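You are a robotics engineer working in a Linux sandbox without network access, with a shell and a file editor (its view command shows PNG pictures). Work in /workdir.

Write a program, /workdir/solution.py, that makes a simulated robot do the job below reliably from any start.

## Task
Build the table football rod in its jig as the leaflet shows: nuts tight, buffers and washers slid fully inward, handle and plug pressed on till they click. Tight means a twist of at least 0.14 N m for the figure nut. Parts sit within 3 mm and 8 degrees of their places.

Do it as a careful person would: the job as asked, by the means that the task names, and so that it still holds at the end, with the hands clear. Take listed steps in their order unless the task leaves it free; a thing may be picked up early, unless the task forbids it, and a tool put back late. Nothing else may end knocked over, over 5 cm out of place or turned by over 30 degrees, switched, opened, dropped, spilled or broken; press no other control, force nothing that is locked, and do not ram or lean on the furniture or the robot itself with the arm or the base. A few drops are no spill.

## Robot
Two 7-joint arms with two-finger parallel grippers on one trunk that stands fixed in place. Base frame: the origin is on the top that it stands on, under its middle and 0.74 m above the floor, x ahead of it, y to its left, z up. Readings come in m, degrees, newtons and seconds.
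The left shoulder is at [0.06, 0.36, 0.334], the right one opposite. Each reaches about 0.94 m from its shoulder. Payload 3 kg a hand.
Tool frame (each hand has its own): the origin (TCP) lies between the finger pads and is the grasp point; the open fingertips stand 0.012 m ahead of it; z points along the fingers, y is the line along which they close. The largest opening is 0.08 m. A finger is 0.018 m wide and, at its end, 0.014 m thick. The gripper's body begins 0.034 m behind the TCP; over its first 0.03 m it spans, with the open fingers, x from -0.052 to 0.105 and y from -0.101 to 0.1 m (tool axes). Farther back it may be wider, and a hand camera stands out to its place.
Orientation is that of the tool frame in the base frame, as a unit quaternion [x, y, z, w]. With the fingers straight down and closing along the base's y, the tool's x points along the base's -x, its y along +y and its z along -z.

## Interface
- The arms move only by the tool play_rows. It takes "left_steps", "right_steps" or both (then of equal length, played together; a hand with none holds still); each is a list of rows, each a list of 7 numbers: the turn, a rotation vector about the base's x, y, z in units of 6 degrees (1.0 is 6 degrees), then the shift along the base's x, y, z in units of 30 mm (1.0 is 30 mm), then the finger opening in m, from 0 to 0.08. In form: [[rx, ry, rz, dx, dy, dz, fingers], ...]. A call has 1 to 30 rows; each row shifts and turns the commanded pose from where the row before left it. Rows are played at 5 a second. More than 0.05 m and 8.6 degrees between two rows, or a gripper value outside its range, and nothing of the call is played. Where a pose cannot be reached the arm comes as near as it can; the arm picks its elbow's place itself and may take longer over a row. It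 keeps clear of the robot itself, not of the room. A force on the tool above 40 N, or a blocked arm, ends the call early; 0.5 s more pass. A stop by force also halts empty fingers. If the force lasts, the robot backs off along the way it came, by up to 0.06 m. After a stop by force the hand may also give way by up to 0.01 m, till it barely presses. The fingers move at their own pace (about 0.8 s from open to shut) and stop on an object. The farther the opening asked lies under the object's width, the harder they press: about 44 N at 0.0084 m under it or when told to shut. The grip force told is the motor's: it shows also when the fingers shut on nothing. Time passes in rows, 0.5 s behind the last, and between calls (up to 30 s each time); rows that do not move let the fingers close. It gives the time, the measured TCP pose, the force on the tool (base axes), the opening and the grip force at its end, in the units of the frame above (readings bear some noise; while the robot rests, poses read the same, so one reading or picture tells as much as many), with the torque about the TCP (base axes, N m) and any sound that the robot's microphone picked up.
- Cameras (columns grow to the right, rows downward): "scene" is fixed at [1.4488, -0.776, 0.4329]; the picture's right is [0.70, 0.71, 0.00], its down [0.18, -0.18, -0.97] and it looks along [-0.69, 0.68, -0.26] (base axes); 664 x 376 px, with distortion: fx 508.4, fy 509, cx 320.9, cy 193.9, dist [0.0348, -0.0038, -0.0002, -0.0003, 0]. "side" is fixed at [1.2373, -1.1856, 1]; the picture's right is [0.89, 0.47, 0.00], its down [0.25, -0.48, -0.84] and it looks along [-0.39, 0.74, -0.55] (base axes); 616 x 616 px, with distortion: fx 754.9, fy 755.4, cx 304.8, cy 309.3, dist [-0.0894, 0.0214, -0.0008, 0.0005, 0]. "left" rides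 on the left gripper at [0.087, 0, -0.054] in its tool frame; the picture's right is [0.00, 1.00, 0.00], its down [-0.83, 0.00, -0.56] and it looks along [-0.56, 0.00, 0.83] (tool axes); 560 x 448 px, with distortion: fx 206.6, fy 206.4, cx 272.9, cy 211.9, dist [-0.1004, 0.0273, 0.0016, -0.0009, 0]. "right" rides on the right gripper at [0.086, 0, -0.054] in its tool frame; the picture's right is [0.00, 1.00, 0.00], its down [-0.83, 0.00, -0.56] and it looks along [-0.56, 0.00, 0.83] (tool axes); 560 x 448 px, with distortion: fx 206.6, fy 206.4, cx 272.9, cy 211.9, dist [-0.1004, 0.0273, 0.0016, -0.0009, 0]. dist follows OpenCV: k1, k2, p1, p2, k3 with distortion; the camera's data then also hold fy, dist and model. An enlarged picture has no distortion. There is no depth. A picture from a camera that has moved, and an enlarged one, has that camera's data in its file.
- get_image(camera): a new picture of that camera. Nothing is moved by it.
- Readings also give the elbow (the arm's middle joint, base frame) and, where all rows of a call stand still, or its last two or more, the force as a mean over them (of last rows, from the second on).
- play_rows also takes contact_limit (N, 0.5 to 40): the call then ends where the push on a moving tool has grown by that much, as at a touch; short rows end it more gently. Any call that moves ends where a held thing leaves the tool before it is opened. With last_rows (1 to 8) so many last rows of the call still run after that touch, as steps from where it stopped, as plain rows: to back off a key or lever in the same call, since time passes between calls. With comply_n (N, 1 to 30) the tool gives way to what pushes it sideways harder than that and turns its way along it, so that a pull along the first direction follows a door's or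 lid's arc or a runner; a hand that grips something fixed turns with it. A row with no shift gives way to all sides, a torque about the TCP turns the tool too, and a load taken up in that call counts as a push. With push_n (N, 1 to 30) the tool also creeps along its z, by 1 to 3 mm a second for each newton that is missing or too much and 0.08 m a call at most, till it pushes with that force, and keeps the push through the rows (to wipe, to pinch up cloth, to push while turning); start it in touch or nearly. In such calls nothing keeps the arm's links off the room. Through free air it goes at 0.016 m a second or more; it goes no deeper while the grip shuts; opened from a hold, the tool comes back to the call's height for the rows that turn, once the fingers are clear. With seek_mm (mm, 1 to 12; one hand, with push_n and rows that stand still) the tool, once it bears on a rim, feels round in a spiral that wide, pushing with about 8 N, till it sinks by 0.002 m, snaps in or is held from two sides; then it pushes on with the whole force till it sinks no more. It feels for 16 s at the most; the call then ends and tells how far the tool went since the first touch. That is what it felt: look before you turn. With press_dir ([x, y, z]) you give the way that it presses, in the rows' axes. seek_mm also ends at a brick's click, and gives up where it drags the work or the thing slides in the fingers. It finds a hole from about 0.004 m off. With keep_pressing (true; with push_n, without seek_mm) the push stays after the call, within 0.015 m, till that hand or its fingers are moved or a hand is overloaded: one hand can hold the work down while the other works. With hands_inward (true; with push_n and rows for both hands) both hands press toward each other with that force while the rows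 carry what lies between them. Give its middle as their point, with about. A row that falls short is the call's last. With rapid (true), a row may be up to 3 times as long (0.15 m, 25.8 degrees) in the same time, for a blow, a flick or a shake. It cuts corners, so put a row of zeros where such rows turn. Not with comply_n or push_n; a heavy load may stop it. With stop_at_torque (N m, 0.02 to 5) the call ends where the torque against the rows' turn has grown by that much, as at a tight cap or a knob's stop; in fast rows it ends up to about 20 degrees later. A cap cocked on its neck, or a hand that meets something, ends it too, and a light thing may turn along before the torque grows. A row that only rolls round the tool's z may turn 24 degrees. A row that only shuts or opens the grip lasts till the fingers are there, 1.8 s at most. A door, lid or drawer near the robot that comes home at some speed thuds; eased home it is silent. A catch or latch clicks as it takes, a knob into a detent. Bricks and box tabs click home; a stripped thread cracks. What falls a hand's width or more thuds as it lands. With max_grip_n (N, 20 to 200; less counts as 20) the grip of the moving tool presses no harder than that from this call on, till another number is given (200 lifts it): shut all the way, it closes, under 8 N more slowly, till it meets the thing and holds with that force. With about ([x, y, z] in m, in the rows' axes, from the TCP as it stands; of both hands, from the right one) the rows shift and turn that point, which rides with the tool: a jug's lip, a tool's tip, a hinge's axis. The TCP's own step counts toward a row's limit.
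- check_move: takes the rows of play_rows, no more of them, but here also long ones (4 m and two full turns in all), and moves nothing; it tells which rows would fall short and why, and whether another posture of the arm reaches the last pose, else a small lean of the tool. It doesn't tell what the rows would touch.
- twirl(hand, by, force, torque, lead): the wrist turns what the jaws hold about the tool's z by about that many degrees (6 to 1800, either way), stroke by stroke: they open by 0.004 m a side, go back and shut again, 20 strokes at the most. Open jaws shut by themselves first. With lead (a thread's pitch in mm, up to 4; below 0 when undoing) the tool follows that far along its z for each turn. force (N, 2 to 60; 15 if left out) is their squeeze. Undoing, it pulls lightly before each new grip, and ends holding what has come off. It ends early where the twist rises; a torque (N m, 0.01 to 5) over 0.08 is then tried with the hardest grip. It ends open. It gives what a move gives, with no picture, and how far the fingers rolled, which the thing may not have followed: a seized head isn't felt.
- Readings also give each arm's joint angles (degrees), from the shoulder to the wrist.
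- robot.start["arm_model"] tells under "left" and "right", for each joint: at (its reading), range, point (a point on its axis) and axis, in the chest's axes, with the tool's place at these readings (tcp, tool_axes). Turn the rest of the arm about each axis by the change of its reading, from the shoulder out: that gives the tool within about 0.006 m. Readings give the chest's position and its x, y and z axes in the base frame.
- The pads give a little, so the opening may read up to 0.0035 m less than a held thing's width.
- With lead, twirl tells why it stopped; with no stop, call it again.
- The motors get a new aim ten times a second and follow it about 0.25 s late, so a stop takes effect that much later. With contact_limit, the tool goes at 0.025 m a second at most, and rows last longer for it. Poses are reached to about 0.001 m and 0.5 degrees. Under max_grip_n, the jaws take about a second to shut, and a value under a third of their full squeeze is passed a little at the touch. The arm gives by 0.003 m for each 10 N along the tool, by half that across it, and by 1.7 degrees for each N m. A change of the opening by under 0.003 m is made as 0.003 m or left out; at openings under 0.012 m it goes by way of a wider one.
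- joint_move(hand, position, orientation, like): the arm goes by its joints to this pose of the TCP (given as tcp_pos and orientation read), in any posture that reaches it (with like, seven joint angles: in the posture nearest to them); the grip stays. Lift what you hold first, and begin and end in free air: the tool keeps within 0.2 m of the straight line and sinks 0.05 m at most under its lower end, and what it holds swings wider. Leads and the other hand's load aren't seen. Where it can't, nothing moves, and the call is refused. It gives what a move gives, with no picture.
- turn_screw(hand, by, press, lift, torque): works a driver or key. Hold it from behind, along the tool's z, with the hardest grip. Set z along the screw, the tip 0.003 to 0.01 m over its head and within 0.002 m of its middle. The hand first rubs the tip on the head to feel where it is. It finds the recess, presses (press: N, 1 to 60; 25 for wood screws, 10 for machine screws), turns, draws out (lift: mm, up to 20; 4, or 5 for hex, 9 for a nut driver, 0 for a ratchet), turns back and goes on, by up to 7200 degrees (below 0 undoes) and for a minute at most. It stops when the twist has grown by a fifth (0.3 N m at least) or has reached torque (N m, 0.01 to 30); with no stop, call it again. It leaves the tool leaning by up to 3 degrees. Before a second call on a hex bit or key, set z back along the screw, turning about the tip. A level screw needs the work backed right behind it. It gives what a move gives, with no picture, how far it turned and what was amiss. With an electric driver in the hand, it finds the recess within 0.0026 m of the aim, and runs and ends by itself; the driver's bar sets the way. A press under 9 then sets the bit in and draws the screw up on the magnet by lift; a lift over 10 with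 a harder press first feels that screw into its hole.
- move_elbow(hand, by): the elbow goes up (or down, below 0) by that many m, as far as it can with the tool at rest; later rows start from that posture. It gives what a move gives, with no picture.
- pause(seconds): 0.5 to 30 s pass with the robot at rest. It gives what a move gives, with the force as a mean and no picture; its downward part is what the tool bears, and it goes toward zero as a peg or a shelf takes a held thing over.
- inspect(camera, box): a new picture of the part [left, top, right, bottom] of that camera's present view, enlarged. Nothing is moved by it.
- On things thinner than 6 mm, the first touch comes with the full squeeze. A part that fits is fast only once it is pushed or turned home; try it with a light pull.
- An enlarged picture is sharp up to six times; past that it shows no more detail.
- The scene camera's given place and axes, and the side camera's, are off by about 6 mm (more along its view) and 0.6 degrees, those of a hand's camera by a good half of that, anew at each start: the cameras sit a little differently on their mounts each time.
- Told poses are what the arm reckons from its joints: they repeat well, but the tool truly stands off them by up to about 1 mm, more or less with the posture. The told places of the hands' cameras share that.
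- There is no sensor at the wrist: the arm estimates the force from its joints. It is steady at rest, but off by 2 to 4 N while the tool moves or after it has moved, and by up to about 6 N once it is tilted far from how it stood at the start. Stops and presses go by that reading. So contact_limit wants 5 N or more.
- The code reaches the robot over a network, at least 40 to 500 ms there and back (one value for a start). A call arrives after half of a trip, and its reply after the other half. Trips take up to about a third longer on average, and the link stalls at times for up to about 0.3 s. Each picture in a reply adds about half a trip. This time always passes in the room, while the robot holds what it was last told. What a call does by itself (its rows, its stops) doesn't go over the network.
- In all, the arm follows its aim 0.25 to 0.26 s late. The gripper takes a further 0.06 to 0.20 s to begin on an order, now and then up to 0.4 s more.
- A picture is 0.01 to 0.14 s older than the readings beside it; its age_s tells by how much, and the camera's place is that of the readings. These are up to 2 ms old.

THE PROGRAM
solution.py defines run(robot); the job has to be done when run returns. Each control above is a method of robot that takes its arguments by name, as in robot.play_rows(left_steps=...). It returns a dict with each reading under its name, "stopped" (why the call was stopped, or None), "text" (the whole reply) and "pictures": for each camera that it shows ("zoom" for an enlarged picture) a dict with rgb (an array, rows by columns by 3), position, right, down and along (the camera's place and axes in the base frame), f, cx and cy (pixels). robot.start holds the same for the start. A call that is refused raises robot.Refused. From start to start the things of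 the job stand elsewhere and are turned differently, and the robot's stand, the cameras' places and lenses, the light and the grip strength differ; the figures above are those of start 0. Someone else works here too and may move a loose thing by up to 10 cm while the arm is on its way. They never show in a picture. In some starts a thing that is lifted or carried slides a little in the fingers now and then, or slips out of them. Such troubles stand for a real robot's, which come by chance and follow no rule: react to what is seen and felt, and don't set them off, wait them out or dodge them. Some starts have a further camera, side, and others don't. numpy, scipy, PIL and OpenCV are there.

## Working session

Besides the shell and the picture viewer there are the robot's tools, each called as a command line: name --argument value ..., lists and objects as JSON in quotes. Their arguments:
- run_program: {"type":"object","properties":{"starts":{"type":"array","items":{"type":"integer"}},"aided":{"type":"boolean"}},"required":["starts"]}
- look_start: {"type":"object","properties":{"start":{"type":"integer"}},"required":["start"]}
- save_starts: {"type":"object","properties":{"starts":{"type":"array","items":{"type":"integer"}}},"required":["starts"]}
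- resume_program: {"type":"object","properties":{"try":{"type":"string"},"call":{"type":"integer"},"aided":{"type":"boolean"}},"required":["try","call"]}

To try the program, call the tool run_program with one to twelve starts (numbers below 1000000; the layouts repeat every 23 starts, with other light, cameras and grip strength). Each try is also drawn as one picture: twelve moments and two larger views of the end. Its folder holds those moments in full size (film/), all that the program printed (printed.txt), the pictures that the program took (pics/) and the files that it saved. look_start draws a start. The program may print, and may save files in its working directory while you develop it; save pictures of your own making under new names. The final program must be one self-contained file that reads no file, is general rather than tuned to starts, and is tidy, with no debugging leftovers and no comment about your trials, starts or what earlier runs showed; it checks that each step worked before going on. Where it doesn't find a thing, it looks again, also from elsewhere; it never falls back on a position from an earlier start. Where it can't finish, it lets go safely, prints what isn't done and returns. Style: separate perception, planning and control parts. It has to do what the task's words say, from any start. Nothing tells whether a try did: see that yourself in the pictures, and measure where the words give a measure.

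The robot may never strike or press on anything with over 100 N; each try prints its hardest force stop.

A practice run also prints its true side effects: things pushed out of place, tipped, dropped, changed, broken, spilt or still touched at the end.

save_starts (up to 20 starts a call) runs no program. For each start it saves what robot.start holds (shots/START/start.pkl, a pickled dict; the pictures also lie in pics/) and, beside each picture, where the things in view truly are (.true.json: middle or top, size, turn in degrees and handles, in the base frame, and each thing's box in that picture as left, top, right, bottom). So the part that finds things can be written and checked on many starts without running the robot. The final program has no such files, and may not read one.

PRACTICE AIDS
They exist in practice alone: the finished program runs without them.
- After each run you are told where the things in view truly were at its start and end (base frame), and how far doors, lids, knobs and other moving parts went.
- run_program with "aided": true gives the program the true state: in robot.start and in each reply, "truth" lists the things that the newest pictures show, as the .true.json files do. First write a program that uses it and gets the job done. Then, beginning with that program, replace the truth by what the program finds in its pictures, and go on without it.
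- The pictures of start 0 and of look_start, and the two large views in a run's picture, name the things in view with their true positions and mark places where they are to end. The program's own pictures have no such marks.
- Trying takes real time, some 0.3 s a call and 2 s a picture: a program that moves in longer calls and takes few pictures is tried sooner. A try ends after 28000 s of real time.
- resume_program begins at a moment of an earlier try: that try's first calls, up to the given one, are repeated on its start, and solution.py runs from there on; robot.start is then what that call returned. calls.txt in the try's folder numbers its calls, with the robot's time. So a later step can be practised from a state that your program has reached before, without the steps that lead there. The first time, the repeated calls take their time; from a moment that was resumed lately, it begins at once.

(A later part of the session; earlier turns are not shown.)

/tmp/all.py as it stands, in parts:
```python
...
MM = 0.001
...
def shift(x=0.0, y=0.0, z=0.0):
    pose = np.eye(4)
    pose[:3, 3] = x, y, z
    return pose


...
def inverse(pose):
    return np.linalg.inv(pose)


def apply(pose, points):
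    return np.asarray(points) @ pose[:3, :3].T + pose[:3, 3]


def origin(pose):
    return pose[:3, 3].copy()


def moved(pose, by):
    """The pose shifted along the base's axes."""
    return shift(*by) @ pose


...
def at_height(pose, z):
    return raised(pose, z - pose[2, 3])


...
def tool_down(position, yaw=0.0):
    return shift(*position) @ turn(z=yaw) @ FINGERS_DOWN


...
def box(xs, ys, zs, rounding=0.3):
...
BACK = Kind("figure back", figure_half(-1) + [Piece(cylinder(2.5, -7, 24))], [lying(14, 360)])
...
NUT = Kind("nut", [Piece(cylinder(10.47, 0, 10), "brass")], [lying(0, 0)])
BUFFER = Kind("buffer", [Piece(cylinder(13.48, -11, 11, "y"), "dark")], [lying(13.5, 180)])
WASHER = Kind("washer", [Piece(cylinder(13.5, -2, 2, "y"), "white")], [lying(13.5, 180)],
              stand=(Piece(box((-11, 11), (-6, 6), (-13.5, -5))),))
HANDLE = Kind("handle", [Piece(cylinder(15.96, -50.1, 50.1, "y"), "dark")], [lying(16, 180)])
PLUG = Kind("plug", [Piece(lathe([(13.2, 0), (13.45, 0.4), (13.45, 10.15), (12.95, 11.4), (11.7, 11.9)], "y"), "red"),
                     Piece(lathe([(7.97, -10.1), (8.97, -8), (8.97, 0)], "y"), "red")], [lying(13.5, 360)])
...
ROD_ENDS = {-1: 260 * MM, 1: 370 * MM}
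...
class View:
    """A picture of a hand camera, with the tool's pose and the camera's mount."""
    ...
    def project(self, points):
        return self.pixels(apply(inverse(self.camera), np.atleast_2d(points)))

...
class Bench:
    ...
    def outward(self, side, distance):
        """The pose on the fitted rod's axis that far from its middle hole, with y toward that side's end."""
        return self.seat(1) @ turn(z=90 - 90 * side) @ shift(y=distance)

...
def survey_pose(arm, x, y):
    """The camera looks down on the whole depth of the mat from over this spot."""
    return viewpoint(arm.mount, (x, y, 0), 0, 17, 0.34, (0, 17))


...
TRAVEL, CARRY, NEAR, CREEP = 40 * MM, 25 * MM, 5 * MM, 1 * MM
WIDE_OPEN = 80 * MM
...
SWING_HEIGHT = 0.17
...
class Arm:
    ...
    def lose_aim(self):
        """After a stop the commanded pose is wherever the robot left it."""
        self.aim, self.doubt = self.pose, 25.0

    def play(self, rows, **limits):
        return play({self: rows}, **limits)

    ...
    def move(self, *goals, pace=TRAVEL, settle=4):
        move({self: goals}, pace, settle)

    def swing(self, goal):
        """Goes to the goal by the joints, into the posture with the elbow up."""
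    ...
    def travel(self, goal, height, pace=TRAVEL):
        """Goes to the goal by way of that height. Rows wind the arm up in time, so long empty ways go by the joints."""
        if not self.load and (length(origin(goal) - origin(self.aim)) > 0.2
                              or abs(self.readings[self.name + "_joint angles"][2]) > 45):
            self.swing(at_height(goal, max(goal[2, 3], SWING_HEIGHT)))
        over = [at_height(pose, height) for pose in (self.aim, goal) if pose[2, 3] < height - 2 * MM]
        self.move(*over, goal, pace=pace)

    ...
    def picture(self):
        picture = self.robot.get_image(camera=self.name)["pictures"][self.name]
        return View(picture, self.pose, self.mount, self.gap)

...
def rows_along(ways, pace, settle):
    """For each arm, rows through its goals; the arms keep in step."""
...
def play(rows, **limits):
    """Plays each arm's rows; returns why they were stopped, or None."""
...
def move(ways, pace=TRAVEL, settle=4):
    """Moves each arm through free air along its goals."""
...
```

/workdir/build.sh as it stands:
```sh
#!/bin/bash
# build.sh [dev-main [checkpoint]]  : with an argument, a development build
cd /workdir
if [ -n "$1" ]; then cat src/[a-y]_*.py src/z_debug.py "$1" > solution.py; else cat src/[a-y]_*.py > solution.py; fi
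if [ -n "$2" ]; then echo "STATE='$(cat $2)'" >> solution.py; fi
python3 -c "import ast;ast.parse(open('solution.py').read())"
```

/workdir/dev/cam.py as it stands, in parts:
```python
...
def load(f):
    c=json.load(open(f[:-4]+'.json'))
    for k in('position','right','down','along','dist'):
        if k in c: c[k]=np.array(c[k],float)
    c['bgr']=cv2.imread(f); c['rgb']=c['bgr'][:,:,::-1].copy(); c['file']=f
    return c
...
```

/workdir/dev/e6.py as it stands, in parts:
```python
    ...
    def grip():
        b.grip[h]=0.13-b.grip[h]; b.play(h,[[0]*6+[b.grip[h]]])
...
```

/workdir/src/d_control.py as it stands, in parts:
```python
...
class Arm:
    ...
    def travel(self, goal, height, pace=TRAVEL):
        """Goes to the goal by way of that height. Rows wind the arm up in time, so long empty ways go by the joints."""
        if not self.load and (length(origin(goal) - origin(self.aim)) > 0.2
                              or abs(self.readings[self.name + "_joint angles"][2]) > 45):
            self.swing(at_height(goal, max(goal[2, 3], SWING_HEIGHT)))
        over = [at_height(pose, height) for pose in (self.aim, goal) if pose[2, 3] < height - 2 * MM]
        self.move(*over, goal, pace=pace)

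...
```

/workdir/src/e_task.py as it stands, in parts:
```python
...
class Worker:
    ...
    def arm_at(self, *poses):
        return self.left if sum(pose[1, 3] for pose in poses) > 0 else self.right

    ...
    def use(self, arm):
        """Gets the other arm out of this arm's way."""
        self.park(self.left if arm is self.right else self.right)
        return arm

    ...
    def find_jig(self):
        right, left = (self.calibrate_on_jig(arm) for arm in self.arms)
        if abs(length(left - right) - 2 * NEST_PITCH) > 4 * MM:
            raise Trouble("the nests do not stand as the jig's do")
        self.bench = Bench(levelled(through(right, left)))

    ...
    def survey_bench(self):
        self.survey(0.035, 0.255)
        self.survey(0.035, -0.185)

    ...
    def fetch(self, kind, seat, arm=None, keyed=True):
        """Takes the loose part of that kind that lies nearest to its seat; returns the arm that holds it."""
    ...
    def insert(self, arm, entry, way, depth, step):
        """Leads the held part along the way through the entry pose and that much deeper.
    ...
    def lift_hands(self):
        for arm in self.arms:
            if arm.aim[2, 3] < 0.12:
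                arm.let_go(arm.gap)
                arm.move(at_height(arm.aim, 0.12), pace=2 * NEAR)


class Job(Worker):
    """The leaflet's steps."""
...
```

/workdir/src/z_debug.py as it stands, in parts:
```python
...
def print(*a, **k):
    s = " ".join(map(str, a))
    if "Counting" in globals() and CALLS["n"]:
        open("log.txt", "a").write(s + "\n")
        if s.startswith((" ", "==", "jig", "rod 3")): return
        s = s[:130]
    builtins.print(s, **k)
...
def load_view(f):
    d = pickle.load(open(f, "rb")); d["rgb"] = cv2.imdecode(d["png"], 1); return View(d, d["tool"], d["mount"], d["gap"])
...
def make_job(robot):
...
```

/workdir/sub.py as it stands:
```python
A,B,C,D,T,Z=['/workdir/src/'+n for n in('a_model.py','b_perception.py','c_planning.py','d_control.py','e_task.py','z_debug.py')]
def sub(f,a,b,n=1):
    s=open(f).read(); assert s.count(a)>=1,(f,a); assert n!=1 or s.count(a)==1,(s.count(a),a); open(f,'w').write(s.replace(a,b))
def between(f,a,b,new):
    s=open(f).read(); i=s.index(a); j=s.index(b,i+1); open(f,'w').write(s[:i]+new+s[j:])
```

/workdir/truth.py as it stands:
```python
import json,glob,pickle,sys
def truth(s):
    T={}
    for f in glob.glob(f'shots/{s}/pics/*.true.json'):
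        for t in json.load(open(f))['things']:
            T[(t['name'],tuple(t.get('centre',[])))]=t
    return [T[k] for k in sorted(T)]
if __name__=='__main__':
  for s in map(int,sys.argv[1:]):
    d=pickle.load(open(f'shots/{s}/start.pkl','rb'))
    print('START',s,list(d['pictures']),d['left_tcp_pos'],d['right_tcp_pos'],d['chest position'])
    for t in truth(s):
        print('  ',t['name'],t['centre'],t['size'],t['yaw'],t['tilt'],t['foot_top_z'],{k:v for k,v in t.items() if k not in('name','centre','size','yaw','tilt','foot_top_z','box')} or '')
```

```bash
cd /workdir && cat dev/views.py dev/lib.py dev/p1.py; ls runs/038_start48 | tr '\n' ' ' | cut -c1-1500; sed -n 22,34p runs/038_start48/log.txt | cut -c1-200
```

```text
# views.py run cols width names... : montage of saved views / fits into m.png
import sys; sys.path.insert(0,'/workdir/dev')
from lib import *
R=sorted(glob.glob('/workdir/runs/'+sys.argv[1].replace('_','_start')+('' if '_' in sys.argv[1] else '*')))[0]; cols,w=int(sys.argv[2]),int(sys.argv[3]); h=w*4//5; ims=[]
for n in sys.argv[4:]:
    f=sorted(glob.glob(f'{R}/{n}*'))[0]
    im=load_view(f).rgb[:,:,::-1] if f.endswith('pkl') else cv2.imread(f)
    im=cv2.resize(im,(w,h),interpolation=cv2.INTER_AREA if im.shape[1]>w else cv2.INTER_CUBIC); cv2.putText(im,n,(4,h-6),0,.45,(0,255,255),1); ims.append(im)
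ims+=[ims[0]*0]*(-len(ims)%cols)
cv2.imwrite('/workdir/m.png',np.vstack([np.hstack(ims[i:i+cols]) for i in range(0,len(ims),cols)]))
import glob,sys,os
sys.path.insert(0,'/workdir')
_src=''.join(open(f).read() for f in sorted(glob.glob('/workdir/src/[a-y]_*.py')))+open('/workdir/src/z_debug.py').read()
exec(compile(_src,'/tmp/all.py','exec')); open('/tmp/all.py','w').write(_src)
from truth import truth
def start_view(s,name):
    d=pickle.load(open(f'/workdir/shots/{s}/start.pkl','rb'))
    class Rb: start=d
    a=Arm(Rb,name,dict(d)); return View(d['pictures'][name],a.pose,a.mount,a.gap)
from lib import *
import time
st=pickle.loads(zlib.decompress(base64.b64decode(open('/workdir/runs/016_start2/ck_survey.txt').read())))
LAY=pickle.load(open('/workdir/dev/lay.pkl','rb'))
class FA:
    def __init__(s,side): s.side=side; s.load=None; s.shoulder=np.array([.06,.36*side,.334])
    bearing=Arm.bearing; wrist_turn=Arm.wrist_turn
    yaw=Arm.yaw
L,R=FA(1),FA(-1)
def arm_at(*poses): return L if sum(p[1,3] for p in poses)>0 else R
ims=[]
C=np.array([apply(T,(.0175,0,0)) for l in LAY.values() for T in l]); print(C.min(0),C.max(0))
def gap(a,b):
    A=Chart.drawn(a);Bm=Chart.drawn(b); return cv2.distanceTransform(1-A,cv2.DIST_L2,5)[Bm>0].min()*2
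fixed=[o for n,p in st['loose'] if n not in('figure front','rod') for o in Part(KINDS[n],p).outlines]+Part(PLATE,st['jig']).outlines
rest=[box((343,379),(270,290),(9,40))]
print('min gaps',[min(gap(Part(FRONT,T).outlines,o) for l in LAY.values() for T in l) for o in (fixed,rest)],min(gap(Part(FRONT,l[i]).outlines,Part(FRONT,l[i-1]).outlines) for l in LAY.values() for i in range(3)))
rng=np.random.default_rng(0); N=int(sys.argv[1]) if len(sys.argv)>1 else 0
for s in range(23,23+N):
    l=[]
    while len(l)<3:
        T=shift(rng.uniform(C[:,0].min()-.005,C[:,0].max()+.005),rng.uniform(C[:,1].min()-.005,C[:,1].max()+.005),.009)@turn(z=rng.uniform(0,360))@shift(-.0175); o=Part(FRONT,T).outlines
        if np.vstack(o)[:,0].max()<.70 and gap(o,fixed)>14 and gap(o,rest)>1 and all(gap(o,Part(FRONT,U).outlines)>20 for U in l): l.append(T)
    LAY[s]=l
for s in LAY:
    b=Bench(st['jig']); b.on_mat,b.wood=st['on_mat'],st['wood']
    b.loose=[Part(KINDS[n],p) for n,p in st['loose'] if n not in('figure front',)]+[Part(FRONT,T) for T in LAY[s]]
    backs=b.all_of(BACK)
    for k in (0,1): b.loose.remove(backs[k]); b.fitted.append(Part(BACK,b.seat(k)))
    b.rests|=grown(Chart.drawn(b.all_of(ROD)[0].outlines),12)>0
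    out=[];t0=time.time()
    for _ in range(10):
        relief=b.relief_with_figures(b.all_of(FRONT,BACK))
        hind=[p for p in b.all_of(FRONT) if not way_in(relief,arm_at(p.pose),FITTING_GRIPS[FRONT],p.pose,b.seat(1))]
        if not hind: break
        done=False
        for p in hind:
            arm=arm_at(p.pose); g=shifting_grip(b.relief([p]),arm,p.kind,p.pose)
            if g:
                tool,_o=way_in(b.relief([p]),arm,g,p.pose); o=way_out(b,p,tool,g.width); out+=['CAUGHT'] if o is None else [f'out{(o[:2]*1e3).round()}'] if o.any() else []; b.loose.remove(p); arm.load=Load(FRONT,inverse(tool)@p.pose,g,p.pose)
                q=free_place(b,arm); out.append(f"move g{g.point[0]} {p6(p.pose)[[0,1,5]].round()}->{None if q is None else p6(q)[[0,1,5]].round()}"); b.loose.append(Part(FRONT,q if q is not None else p.pose)); done=True; break
        if done: continue
        for p in hind:
            plan=nudge_plan(b,arm_at(p.pose),p)
            if plan: out.append(f"nudge {p6(p.pose)[[0,1,5]].round()} by {(plan[1][:2]*1e3).round()}"); p.pose=plan[2]; done=True; break
        if not done: out.append('STUCK'); break
    # now fit the fronts
    b.loose=[p for p in b.loose if p.kind not in(ROD,BACK)]; b.fitted+=[Part(BACK,b.seat(2)),Part(ROD,b.seat(1)@BAND_FROM_MIDDLE_HOLE)]
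    for k in range(3):
        for p in sorted(b.all_of(FRONT),key=lambda p:length(origin(p.pose)-origin(b.seat(k)))):
            a=arm_at(p.pose,b.seat(k)); w=way_in(b.relief([p]),a,FITTING_GRIPS[FRONT],p.pose,b.seat(k))
            if w: o=way_out(b,p,w[0],.03); out+=['CAUGHT2'] if o is None else [f'out{(o[:2]*1e3).round()}'] if o.any() else []; b.loose.remove(p); b.fitted.append(Part(FRONT,b.seat(k))); out.append(f"{'RL'[a.side>0]}{a.yaw(w[0]):.0f}>{a.yaw(b.seat(k)@inverse(p.pose)@w[0]):.0f}"); break
        else: out.append(f'NOFIT{k}')
    print(s,f"{time.time()-t0:.1f}s",'; '.join(out))
calls.txt ck_0.txt ck_102.txt ck_148.txt ck_175.txt ck_197.txt ck_217.txt ck_42.txt ck_69.txt ck_86.txt film film.png fit001.jpg fit002.jpg fit003.jpg fit004.jpg fit005.jpg fit006.jpg fit007.jpg fit008.jpg fit009.jpg fit010.jpg fit011.jpg fit012.jpg fit013.jpg fit014.jpg fit015.jpg fit016.jpg fit017.jpg fit018.jpg fit019.jpg fit020.jpg fit021.jpg fit022.jpg fit023.jpg fit024.jpg fit025.jpg fit026.jpg fit027.jpg fit028.jpg fit029.jpg fit030.jpg fit031.jpg fit032.jpg fit033.jpg fit034.jpg fit035.jpg fit036.jpg fit037.jpg fit038.jpg fit039.jpg fit040.jpg fit041.jpg fit042.jpg fit043.jpg fit044.jpg fit045.jpg fit046.jpg fit047.jpg fit048.jpg fit049.jpg fit050.jpg fit051.jpg fit052.jpg fit053.jpg fit054.jpg fit055.jpg fit056.jpg fit057.jpg fit058.jpg fit059.jpg fit060.jpg fit061.jpg fit062.jpg fit063.jpg fit064.jpg fit065.jpg fit066.jpg fit067.jpg fit068.jpg fit069.jpg fit070.jpg fit071.jpg fit072.jpg fit073.jpg fit074.jpg fit075.jpg fit076.jpg fit077.jpg fit078.jpg fit079.jpg fit080.jpg fit081.jpg fit082.jpg fit083.jpg fit084.jpg fit085.jpg fit086.jpg fit087.jpg fit088.jpg fit089.jpg fit090.jpg fit091.jpg fit092.jpg fit093.jpg fit094.jpg fit095.jpg fit096.jpg fit097.jpg fit098.jpg fit099.jpg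 fit100.jpg fit101.jpg fit102.jpg fit103.jpg fit104.jpg fit105.jpg fit106.jpg fit107.jpg fit108.jpg fit109.jpg fit110.jpg fit111.jpg fit112.jpg fit113.jpg fit114.jpg fit115.jpg fit116.jpg fit117.jpg fit118.jpg fit119.jpg fit120.jpg joints.txt log.txt pics printed.txt solution.py v001_right_ful
== figure back 3 (call 102 t 143.0 v48 fit30)
   measure figure front [514.18 304.39   9.17   0.     0.01 -81.8 ] d [-0.68 -0.7  -0.03  0.01  0.    0.07] share 1.00 fit31
   feel left at [514.6 303.1  23.1] short [-0.28  0.3  -0.13] F [ 1.1 -0.1  0.6] 
   load [ 552.06  304.2    49.62    0.41    0.16 -179.94] held [   0.93   -0.17   14.09 -179.47   -0.05  179.94] gap 29.5 F [0.6 0.  1.9] share 0.92 fit32
   feel left at [551.1 303.9  23. ] short [-0.02 -0.2   0.25] F [1.3 1.4 0.9] 
   measure figure front [ 553.03  303.89    9.14    0.01    0.04 -179.95] d [ 1.03 -0.11 -0.03 -0.   -0.03  0.05] share 1.00 fit33
   laid down at [ 552.    304.      9.17    0.      0.01 -180.  ]
   measure figure front [389.31 311.46   9.17  -0.     0.03 -78.5 ] d [-0.78 -0.79 -0.03  0.03  0.01  0.19] share 0.71 fit34
   feel left at [403.1 352.7  23. ] short [-0.3   0.27  0.19] F [0.1 1.8 1.4] 
   feel left at [385.9 348.9  23.3] short [-0.26  0.64 -0.11] F [ 3.3 -0.7  0.2] 
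   measure figure front [380.66 308.2    9.15  -0.     0.04 -68.23] d [-3.45 -1.59 -0.02  0.01  0.01 -2.26] share 0.67 fit35
   nudged by [-17.16  -3.43   0.  ] to [380.66 308.2    9.15  -0.     0.04 -68.23]
   measure figure back [ 601.51 -225.48   23.18   -0.      0.04   -0.01] d [-0.88  0.11 -0.02 -0.    0.04  0.04] share 0.99 fit36
```

```bash
cd /workdir && ls runs/038_start48/v0[78]*full* | head -3 && python3 dev/views.py 038_48 2 560 fit034 fit035 v079 v080
```

```text
runs/038_start48/v079_left_full.pkl
runs/038_start48/v089_right_full.pkl
```

View /workdir/m.png

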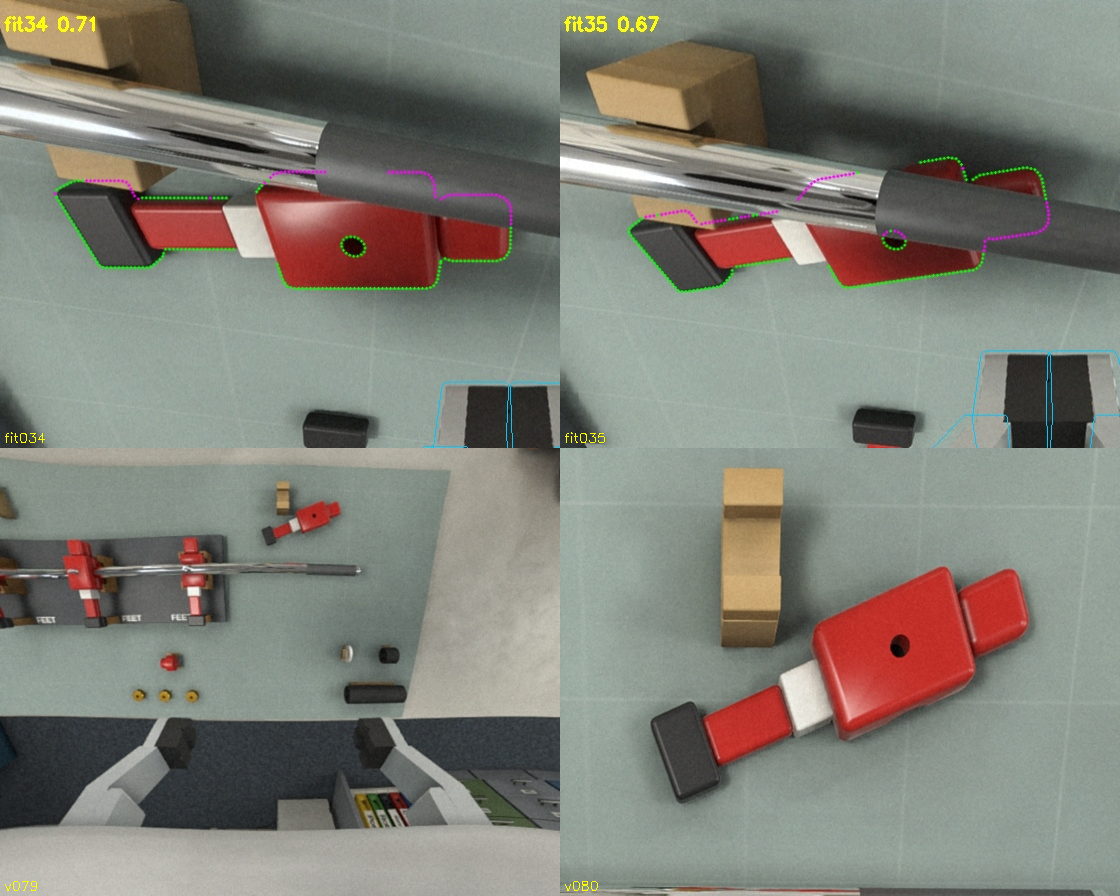

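```bash
cd /workdir && grep -h -A1 "measure buffer" runs/038_start*/log.txt | grep -c "feel"; grep -h "load .*gap 2[0-9]" runs/038_start*/log.txt | grep -o "gap 2[2-6]\.[0-9]" | sort | uniq -c; sed -n 352,357p runs/038_start10/calls.txt | cut -c1-250; for s in 7:77 7:255 8:114 12:149 10:355; do r=runs/038_start${s%:*}; n=${s#*:}; echo $s; grep -E "^($((n-2))|$((n-1))|$n) " $r/joints.txt | sed -E 's/\[ *-?[0-9]+( +-?[0-9]+){6}\]//g; s/e\[[^]]*\]//g'; done
```

```text
26
      1 gap 23.0
      6 gap 25.1
     26 gap 25.2
     12 gap 25.3
      8 gap 25.4
     31 gap 25.5
     13 gap 25.6
      4 gap 25.9
352 1050.4 s play_rows
353 1052.2 s play_rows
354 1054.2 s play_rows
355 1055.8 s play_rows
356 1057.2 s play_rows
357 1058.8 s play_rows
7:77
75 play_rows 108.2 R  [ 603 -155   24]  L  [450 520 280] 
76 play_rows 110.3 R  [ 604 -155   39]  L  [450 520 280] 
77 play_rows 111.6 R  [ 582 -155  111]  L  [450 520 280] 
7:255
253 play_rows 405.0 R  [ 450 -520  280]  L  [417 410  24] 
254 play_rows 407.1 R  [ 450 -520  280]  L  [416 409  38] 
255 play_rows 408.9 R  [ 450 -520  280]  L  [408 340 111] 
8:114
112 play_rows 170.3 R  [ 450 -520  280]  L  [444 219  22] 
113 play_rows 172.3 R  [ 450 -520  280]  L  [443 219  37] 
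114 play_rows 175.1 R  [ 450 -520  280]  L  [472 233 110] 
12:149
147 play_rows 203.3 R  [ 450 -520  280]  L  [445 316  23] 
148 play_rows 205.3 R  [ 450 -520  280]  L  [444 317  38] 
149 play_rows 206.8 R  [ 450 -520  280]  L  [438 334 111] 
10:355
353 play_rows 1052.2 R  [ 651 -316   28]  L  [450 520 280] 
354 play_rows 1054.2 R  [ 651 -316   43]  L  [450 520 280] 
355 play_rows 1055.8 R  [ 577 -303  111]  L  [450 520 280] 
```

```bash
cd /workdir && python3 - <<'E'
from sub import *
sub(D,'''            self.swing(at_height(goal, max(goal[2, 3], SWING_HEIGHT)))''','''            with contextlib.suppress(self.robot.Refused):
                self.swing(at_height(goal, max(goal[2, 3], SWING_HEIGHT)))''')
E
cat > dev/drop.py <<'E'
def drop(job, kind, seat, rng, arm=None, keyed=True, lo=0.02, hi=0.09):
    """carry toward the seat and open the fingers on the way"""
    arm = job.fetch(kind, seat, arm, keyed)
    h = job.bench.clear_height
    goal = seat @ inverse(arm.load.pose) if keyed else moved(arm.aim, origin(seat) - origin(arm.aim))
    rows = rows_along({arm: [at_height(arm.aim, h)]}, CARRY, 0)[arm]; n = len(rows)
    rows += rows_along({arm: [at_height(goal, h)]}, CARRY, 0)[arm]
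    k = min(len(rows) - 1, n + int(rng.uniform(lo, hi) / CARRY))
    rows = rows[:k + 3]
    for r in rows[k:]: r[6] = arm.load.grip.width + 8 * MM
    arm.play(rows + [[0] * 6 + [rows[-1][6]]] * 4); arm.lose_aim(); arm.opening = rows[-1][6]; arm.load = None
    return arm
def run(robot):
    job = make_job(robot); job.find_jig(); job.survey_bench(); b = job.bench
    rng = np.random.default_rng(int(abs(origin(job.left.mount)[0]) * 1e7))
    L = [(NUT, b.seat(k), None, False) for k in (0, 2)] + [(PLUG, b.outward(1, .41), job.left, True)]
    L += [(k, b.outward(s, ROD_ENDS[s] + .02), job.arm_at(shift(y=s)), False) for s in (-1, 1) for k in (WASHER, BUFFER)]
    L += [(HANDLE, b.outward(1, .43), job.left, True), (BACK, b.seat(0), None, True), (BACK, b.seat(2), None, True)]
    for kind, seat, arm, keyed in L:
        try: drop(job, kind, seat, rng, arm, keyed, 0.0, 0.08)
        except Trouble as e:
            print(e); job.lift_hands()
    for spot in ((0.035, 0.255), (0.035, -0.185)):
        x, y, _ = origin(b.jig) + (*spot, 0); arm = job.use(job.arm_at(shift(x, y))); arm.opening = WIDE_OPEN
        arm.travel(survey_pose(arm, x, y), b.clear_height); arm.picture()
E
./build.sh dev/drop.py
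```

```text
(no output)
```

run_program --starts '[101,102,103,104,105,106]' --aided true

```text
start 101: the program ran to its end; ended at 298 s after 168 calls; force stops 0; side effects: none; picture: runs/039_start101/film.png
truly, at the start (base frame, m): figure back middle [0.62, -0.225, 0.028], turned 90.0 degrees; figure front middle [0.62, 0.165, 0.016], turned 90.0 degrees; figure back middle [0.62, -0.155, 0.028], turned 90.0 degrees; figure front middle [0.429, 0.396, 0.016], turned -94.0 degrees; figure back middle [0.62, -0.085, 0.028], turned 90.0 degrees; figure front middle [0.499, 0.308, 0.016], turned -128.0 degrees; football rod middle [0.361, 0.065, 0.035], turned 180.0 degrees; rod buffer middle [0.651, -0.315, 0.022], turned 180.0 degrees; rod washer middle [0.578, -0.315, 0.022], turned 0.0 degrees; rod buffer middle [0.581, 0.445, 0.022], turned 180.0 degrees; rod washer middle [0.578, 0.375, 0.022], turned 0.0 degrees; figure nut middle [0.66, 0.01, 0.014], turned 90.0 degrees; figure nut middle [0.66, 0.06, 0.014], turned 90.0 degrees; figure nut middle [0.66, 0.11, 0.014], turned 90.0 degrees; rod handle middle [0.651, 0.43, 0.025], turned 180.0 degrees; handle plug middle [0.596, 0.081, 0.022], turned -124.0 degrees
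truly, at the end (base frame, m): figure back middle [0.62, -0.225, 0.028], turned 90.0 degrees; figure front middle [0.62, 0.165, 0.016], turned 90.0 degrees; figure back middle [0.578, -0.155, 0.042], turned 90.0 degrees; figure front middle [0.428, 0.396, 0.016], turned -95.0 degrees; figure back middle [0.62, -0.085, 0.028], turned 90.0 degrees; figure front middle [0.499, 0.308, 0.016], turned -128.0 degrees; football rod middle [0.361, 0.065, 0.035], turned 180.0 degrees; rod buffer middle [0.649, -0.301, 0.022], turned 8.0 degrees; rod washer middle [0.557, -0.312, 0.023], turned 180.0 degrees; rod buffer middle [0.581, 0.439, 0.022], turned 180.0 degrees; rod washer middle [0.377, 0.366, 0.022], turned -175.0 degrees; figure nut middle [0.598, -0.039, 0.014], turned 90.0 degrees; figure nut middle [0.66, 0.06, 0.014], turned 90.0 degrees; figure nut middle [0.648, 0.113, 0.014], turned 91.0 degrees; rod handle middle [0.536, 0.43, 0.025], turned 12.0 degrees; handle plug middle [0.594, 0.078, 0.022], turned 65.0 degrees
the fingers met something on the way to the figure back

start 102: the program ran to its end; ended at 260 s after 164 calls; force stops 0; side effects: fr buffer0 on the floor; picture: runs/039_start102/film.png
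truly, at the start (base frame, m): figure back middle [0.62, -0.225, 0.028], turned 90.0 degrees; figure front middle [0.556, 0.34, 0.016], turned -88.0 degrees; figure back middle [0.62, -0.155, 0.028], turned 90.0 degrees; figure front middle [0.657, 0.294, 0.016], turned 6.0 degrees; figure back middle [0.62, -0.085, 0.028], turned 90.0 degrees; figure front middle [0.452, 0.248, 0.016], turned -59.0 degrees; football rod middle [0.361, 0.065, 0.035], turned 180.0 degrees; rod buffer middle [0.651, -0.315, 0.022], turned 180.0 degrees; rod washer middle [0.578, -0.315, 0.022], turned 0.0 degrees; rod buffer middle [0.581, 0.445, 0.022], turned 180.0 degrees; rod washer middle [0.578, 0.375, 0.022], turned 0.0 degrees; figure nut middle [0.66, 0.01, 0.014], turned 90.0 degrees; figure nut middle [0.66, 0.06, 0.014], turned 90.0 degrees; figure nut middle [0.66, 0.11, 0.014], turned 90.0 degrees; rod handle middle [0.651, 0.43, 0.025], turned 180.0 degrees; handle plug middle [0.596, 0.081, 0.022], turned -124.0 degrees
truly, at the end (base frame, m): figure back middle [0.62, -0.225, 0.028], turned 90.0 degrees; figure front middle [0.556, 0.34, 0.016], turned -88.0 degrees; figure back middle [0.569, -0.155, 0.047], turned 91.0 degrees; figure front middle [0.657, 0.294, 0.016], turned 6.0 degrees; figure back middle [0.65, -0.089, 0.028], turned 90.0 degrees; figure front middle [0.452, 0.248, 0.016], turned -59.0 degrees; football rod middle [0.361, 0.065, 0.035], turned 180.0 degrees; rod buffer middle [1.88, -0.286, -0.727], turned 2.0 degrees; rod washer middle [0.521, -0.285, 0.011], turned -88.0 degrees; rod buffer middle [0.524, 0.409, 0.022], turned -173.0 degrees; rod washer middle [0.577, 0.375, 0.023], turned 177.0 degrees; figure nut middle [0.603, -0.034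, 0.014], turned 90.0 degrees; figure nut middle [0.66, 0.06, 0.014], turned 90.0 degrees; figure nut middle [0.602, 0.122, 0.014], turned 89.0 degrees; rod handle middle [0.606, 0.427, 0.025], turned -179.0 degrees; handle plug middle [0.56, 0.112, 0.022], turned 27.0 degrees
the washer is not where it was expected
the figure back is not where it was expected

start 103: the program ran to its end; ended at 284 s after 170 calls; force stops 0; side effects: none; picture: runs/039_start103/film.png
truly, at the start (base frame, m): figure back middle [0.62, -0.225, 0.028], turned 90.0 degrees; figure front middle [0.532, 0.327, 0.016], turned -87.0 degrees; figure back middle [0.62, -0.155, 0.028], turned 90.0 degrees; figure front middle [0.562, 0.228, 0.016], turned -97.0 degrees; figure back middle [0.62, -0.085, 0.028], turned 90.0 degrees; figure front middle [0.4, 0.293, 0.016], turned 15.0 degrees; football rod middle [0.361, 0.065, 0.035], turned 180.0 degrees; rod buffer middle [0.651, -0.315, 0.022], turned 180.0 degrees; rod washer middle [0.578, -0.315, 0.022], turned 0.0 degrees; rod buffer middle [0.581, 0.445, 0.022], turned 180.0 degrees; rod washer middle [0.578, 0.375, 0.022], turned 0.0 degrees; figure nut middle [0.66, 0.01, 0.014], turned 90.0 degrees; figure nut middle [0.66, 0.06, 0.014], turned 90.0 degrees; figure nut middle [0.66, 0.11, 0.014], turned 90.0 degrees; rod handle middle [0.651, 0.43, 0.025], turned 180.0 degrees; handle plug middle [0.596, 0.081, 0.022], turned -124.0 degrees
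truly, at the end (base frame, m): figure back middle [0.62, -0.225, 0.028], turned 90.0 degrees; figure front middle [0.532, 0.327, 0.016], turned -87.0 degrees; figure back middle [0.591, -0.155, 0.028], turned 90.0 degrees; figure front middle [0.562, 0.228, 0.016], turned -97.0 degrees; figure back middle [0.615, -0.077, 0.028], turned 98.0 degrees; figure front middle [0.4, 0.293, 0.016], turned 15.0 degrees; football rod middle [0.361, 0.065, 0.035], turned 180.0 degrees; rod buffer middle [0.588, -0.283, 0.02], turned -117.0 degrees; rod washer middle [0.546, -0.309, 0.023], turned 180.0 degrees; rod buffer middle [0.552, 0.43, 0.022], turned -179.0 degrees; rod washer middle [0.497, 0.378, 0.023], turned 0.0 degrees; figure nut middle [0.58, -0.055, 0.014], turned 90.0 degrees; figure nut middle [0.66, 0.06, 0.014], turned 90.0 degrees; figure nut middle [0.594, 0.121, 0.014], turned 90.0 degrees; rod handle middle [0.65, 0.429, 0.025], turned 180.0 degrees; handle plug middle [0.594, 0.091, 0.022], turned -173.0 degrees

start 104: the program ran to its end; ended at 333 s after 164 calls; force stops 0; side effects: none; picture: runs/039_start104/film.png
truly, at the start (base frame, m): figure back middle [0.619, -0.225, 0.028], turned 90.0 degrees; figure front middle [0.516, 0.321, 0.016], turned 160.0 degrees; figure back middle [0.619, -0.155, 0.028], turned 90.0 degrees; figure front middle [0.441, 0.333, 0.016], turned -167.0 degrees; figure back middle [0.619, -0.085, 0.028], turned 90.0 degrees; figure front middle [0.653, 0.285, 0.016], turned -83.0 degrees; football rod middle [0.361, 0.065, 0.035], turned 180.0 degrees; rod buffer middle [0.651, -0.315, 0.022], turned 180.0 degrees; rod washer middle [0.578, -0.315, 0.022], turned 0.0 degrees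; rod buffer middle [0.581, 0.445, 0.022], turned 180.0 degrees; rod washer middle [0.579, 0.375, 0.022], turned 0.0 degrees; figure nut middle [0.66, 0.01, 0.014], turned 90.0 degrees; figure nut middle [0.66, 0.06, 0.014], turned 90.0 degrees; figure nut middle [0.66, 0.11, 0.014], turned 90.0 degrees; rod handle middle [0.651, 0.43, 0.025], turned 180.0 degrees; handle plug middle [0.596, 0.081, 0.022], turned -124.0 degrees
truly, at the end (base frame, m): figure back middle [0.619, -0.225, 0.028], turned 90.0 degrees; figure front middle [0.516, 0.321, 0.016], turned 160.0 degrees; figure back middle [0.586, -0.155, 0.041], turned 90.0 degrees; figure front middle [0.441, 0.333, 0.016], turned -167.0 degrees; figure back middle [0.612, -0.074, 0.028], turned 90.0 degrees; figure front middle [0.653, 0.285, 0.016], turned -83.0 degrees; football rod middle [0.361, 0.065, 0.035], turned 180.0 degrees; rod buffer middle [0.581, -0.28, 0.02], turned -74.0 degrees; rod washer middle [0.497, -0.302, 0.023], turned 0.0 degrees; rod buffer middle [0.543, 0.428, 0.022], turned 172.0 degrees; rod washer middle [0.579, 0.375, 0.022], turned 0.0 degrees; figure nut middle [0.625, -0.016, 0.014], turned 90.0 degrees; figure nut middle [0.66, 0.06, 0.014], turned 90.0 degrees; figure nut middle [0.597, 0.119, 0.014], turned 90.0 degrees; rod handle middle [0.611, 0.428, 0.025], turned 179.0 degrees; handle plug middle [0.528, 0.242, 0.021], turned -120.0 degrees
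no washer can be gripped

start 105: the program ran to its end; ended at 288 s after 166 calls; force stops 0; side effects: none; picture: runs/039_start105/film.png
truly, at the start (base frame, m): figure back middle [0.619, -0.225, 0.028], turned 90.0 degrees; figure front middle [0.432, 0.352, 0.016], turned -37.0 degrees; figure back middle [0.619, -0.155, 0.028], turned 90.0 degrees; figure front middle [0.615, 0.187, 0.016], turned 7.0 degrees; figure back middle [0.619, -0.085, 0.028], turned 90.0 degrees; figure front middle [0.62, 0.295, 0.016], turned 90.0 degrees; football rod middle [0.361, 0.065, 0.035], turned 180.0 degrees; rod buffer middle [0.651, -0.315, 0.022], turned 180.0 degrees; rod washer middle [0.578, -0.315, 0.022], turned 0.0 degrees; rod buffer middle [0.581, 0.445, 0.022], turned 180.0 degrees; rod washer middle [0.579, 0.375, 0.022], turned 0.0 degrees; figure nut middle [0.66, 0.01, 0.014], turned 90.0 degrees; figure nut middle [0.66, 0.06, 0.014], turned 90.0 degrees; figure nut middle [0.66, 0.11, 0.014], turned 90.0 degrees; rod handle middle [0.651, 0.43, 0.025], turned 180.0 degrees; handle plug middle [0.596, 0.081, 0.022], turned -124.0 degrees
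truly, at the end (base frame, m): figure back middle [0.619, -0.225, 0.028], turned 90.0 degrees; figure front middle [0.432, 0.352, 0.016], turned -37.0 degrees; figure back middle [0.6, -0.155, 0.028], turned 90.0 degrees; figure front middle [0.615, 0.187, 0.016], turned 7.0 degrees; figure back middle [0.613, -0.082, 0.028], turned 90.0 degrees; figure front middle [0.62, 0.295, 0.016], turned 90.0 degrees; football rod middle [0.361, 0.065, 0.035], turned 180.0 degrees; rod buffer middle [0.65, -0.287, 0.023], turned 176.0 degrees; rod washer middle [0.573, -0.33, 0.017], turned 73.0 degrees; rod buffer middle [0.5, 0.446, 0.022], turned -4.0 degrees; rod washer middle [0.479, 0.381, 0.023], turned 0.0 degrees; figure nut middle [0.642, -0.006, 0.014], turned 90.0 degrees; figure nut middle [0.66, 0.06, 0.014], turned 90.0 degrees; figure nut middle [0.629, 0.114, 0.014], turned 90.0 degrees; rod handle middle [0.649, 0.429, 0.025], turned 0.0 degrees; handle plug middle [0.595, 0.061, 0.02], turned 91.0 degrees
the buffer is not where it was expected

start 106: the program ran to its end; ended at 325 s after 166 calls; force stops 0; side effects: fr plug on the floor; picture: runs/039_start106/film.png
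truly, at the start (base frame, m): figure back middle [0.62, -0.225, 0.028], turned 90.0 degrees; figure front middle [0.419, 0.321, 0.016], turned 84.0 degrees; figure back middle [0.62, -0.155, 0.028], turned 90.0 degrees; figure front middle [0.484, 0.239, 0.016], turned -83.0 degrees; figure back middle [0.62, -0.085, 0.028], turned 90.0 degrees; figure front middle [0.613, 0.267, 0.016], turned 159.0 degrees; football rod middle [0.361, 0.065, 0.035], turned 180.0 degrees; rod buffer middle [0.651, -0.315, 0.022], turned 180.0 degrees; rod washer middle [0.578, -0.315, 0.022], turned 0.0 degrees; rod buffer middle [0.581, 0.445, 0.022], turned 180.0 degrees; rod washer middle [0.578, 0.375, 0.022], turned 0.0 degrees; figure nut middle [0.66, 0.01, 0.014], turned 90.0 degrees; figure nut middle [0.66, 0.06, 0.014], turned 90.0 degrees; figure nut middle [0.66, 0.11, 0.014], turned 90.0 degrees; rod handle middle [0.651, 0.43, 0.025], turned 180.0 degrees; handle plug middle [0.596, 0.081, 0.022], turned -124.0 degrees
truly, at the end (base frame, m): figure back middle [0.62, -0.225, 0.028], turned 90.0 degrees; figure front middle [0.419, 0.321, 0.016], turned 84.0 degrees; figure back middle [0.597, -0.176, 0.028], turned 85.0 degrees; figure front middle [0.484, 0.239, 0.016], turned -83.0 degrees; figure back middle [0.574, -0.026, 0.034], turned 91.0 degrees; figure front middle [0.613, 0.267, 0.016], turned 159.0 degrees; football rod middle [0.361, 0.065, 0.035], turned 180.0 degrees; rod buffer middle [0.624, -0.314, 0.022], turned 0.0 degrees; rod washer middle [0.525, -0.306, 0.023], turned 0.0 degrees; rod buffer middle [0.437, 0.432, 0.022], turned 2.0 degrees; rod washer middle [0.441, 0.383, 0.023], turned 0.0 degrees; figure nut middle [0.616, -0.025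, 0.014], turned 90.0 degrees; figure nut middle [0.66, 0.06, 0.014], turned 90.0 degrees; figure nut middle [0.62, 0.116, 0.014], turned 90.0 degrees; rod handle middle [0.581, 0.432, 0.029], turned 18.0 degrees; handle plug middle [0.683, 0.666, -0.727], turned -126.0 degrees
the figure back is not where it was expected
```

```bash
cd /workdir && python3 - <<'E'
import sys; sys.path.insert(0,'/workdir/dev')
from lib import *
ims=[]
for s in range(101,107):
    fs=sorted(glob.glob(f'/workdir/runs/039_start{s}/v*full.pkl'))[-2:]
    ims.append(np.hstack([load_view(f).rgb[20:260,30:530,::-1] for f in fs[::-1]]))
cv2.imwrite('/workdir/m.png',cv2.resize(np.vstack(ims),None,fx=1.15,fy=1.15,interpolation=cv2.INTER_CUBIC))
E
```

```text
(no output)
```

View /workdir/m.png

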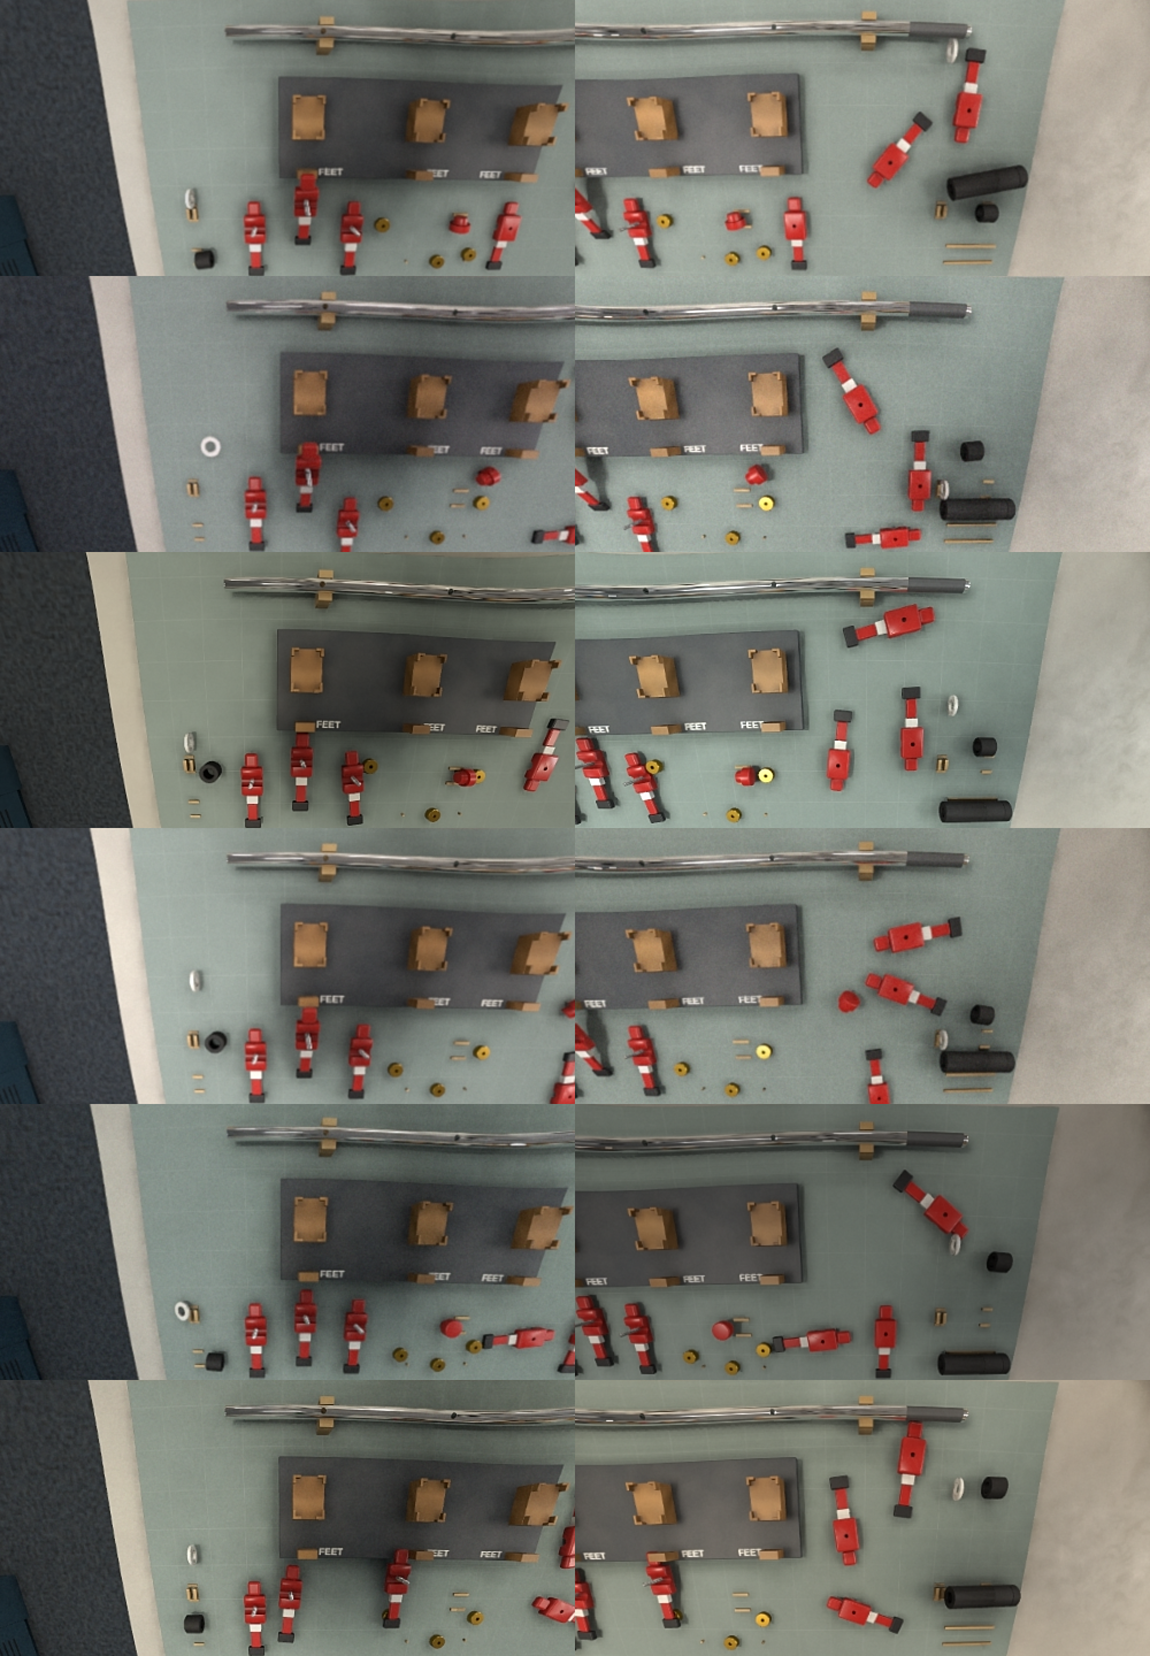

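```bash
cd /workdir && cat > dev/prof.py <<'E'
def run(robot):
    job = Job(robot); arm = job.right
    cam = np.array(robot.start["pictures"]["scene"]["position"])
    p = np.array([0.72, -0.42, 0.36]); d = p - cam
    yaw = np.degrees(np.arctan2(d[1], d[0])) - 90
    arm.opening = 0.03
    ims = []
    for y in (yaw, yaw - 90):
        arm.move(tool_down(p, y))
        L = robot.start["pictures"]["scene"]
        def cam_of(L):
            c = np.eye(4); c[:3, :3] = np.c_[L["right"], L["down"], L["along"]]; c[:3, 3] = L["position"]; return c
        v = View(L, cam_of(L), np.eye(4), 0)
        q = v.project(apply(arm.pose, box((-130, 130), (-130, 130), (-190, 20))))
        lo, hi = np.clip(q.min(0), 0, v.size - 1), np.clip(q.max(0), 0, v.size - 1)
        Z = robot.inspect(camera="scene", box=[int(a) for a in (*lo, *hi)])["pictures"]["zoom"]
        v = View(Z, cam_of(Z), np.eye(4), 0); im = cv2.resize(Z["rgb"][:, :, ::-1], None, fx=1.5, fy=1.5)
        for a in range(-120, 121, 20):
            for z in range(-180, 21, 20):
                P = (a, 0, z) if y == yaw else (0, a, z)
                cv2.circle(im, tuple((v.project(apply(arm.pose, np.array(P) * MM))[0] * 1.5).astype(int)), 4 if a == 0 and z == 0 else 2, (0, 0, 255) if a > 0 else (0, 255, 0), -1)
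        ims.append(cv2.resize(im, (int(im.shape[1] * 700 / im.shape[0]), 700)))
    cv2.imwrite("prof.png", np.hstack(ims))
E
./build.sh dev/prof.py
```

```text
(no output)
```

run_program --starts '[101]' --aided true

```text
start 101: the program ran to its end; ended at 8 s after 4 calls; force stops 0; side effects: none; picture: runs/040_start101/film.png
truly, at the start (base frame, m): figure back middle [0.62, -0.225, 0.028], turned 90.0 degrees; figure front middle [0.62, 0.165, 0.016], turned 90.0 degrees; figure back middle [0.62, -0.155, 0.028], turned 90.0 degrees; figure front middle [0.429, 0.396, 0.016], turned -94.0 degrees; figure back middle [0.62, -0.085, 0.028], turned 90.0 degrees; figure front middle [0.499, 0.308, 0.016], turned -128.0 degrees; football rod middle [0.361, 0.065, 0.035], turned 180.0 degrees; rod buffer middle [0.651, -0.315, 0.022], turned 180.0 degrees; rod washer middle [0.578, -0.315, 0.022], turned 0.0 degrees; rod buffer middle [0.581, 0.445, 0.022], turned 180.0 degrees; rod washer middle [0.578, 0.375, 0.022], turned 0.0 degrees; figure nut middle [0.66, 0.01, 0.014], turned 90.0 degrees; figure nut middle [0.66, 0.06, 0.014], turned 90.0 degrees; figure nut middle [0.66, 0.11, 0.014], turned 90.0 degrees; rod handle middle [0.651, 0.43, 0.025], turned 180.0 degrees; handle plug middle [0.596, 0.081, 0.022], turned -124.0 degrees
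truly, at the end (base frame, m): figure back middle [0.62, -0.225, 0.028], turned 90.0 degrees; figure front middle [0.62, 0.165, 0.016], turned 90.0 degrees; figure back middle [0.62, -0.155, 0.028], turned 90.0 degrees; figure front middle [0.429, 0.396, 0.016], turned -94.0 degrees; figure back middle [0.62, -0.085, 0.028], turned 90.0 degrees; figure front middle [0.499, 0.308, 0.016], turned -128.0 degrees; football rod middle [0.361, 0.065, 0.035], turned 180.0 degrees; rod buffer middle [0.651, -0.315, 0.022], turned 180.0 degrees; rod washer middle [0.578, -0.315, 0.022], turned 0.0 degrees; rod buffer middle [0.581, 0.445, 0.022], turned 180.0 degrees; rod washer middle [0.578, 0.375, 0.022], turned 0.0 degrees; figure nut middle [0.66, 0.01, 0.014], turned 90.0 degrees; figure nut middle [0.66, 0.06, 0.014], turned 90.0 degrees; figure nut middle [0.66, 0.11, 0.014], turned 90.0 degrees; rod handle middle [0.651, 0.43, 0.025], turned 180.0 degrees; handle plug middle [0.596, 0.081, 0.022], turned -124.0 degrees
```

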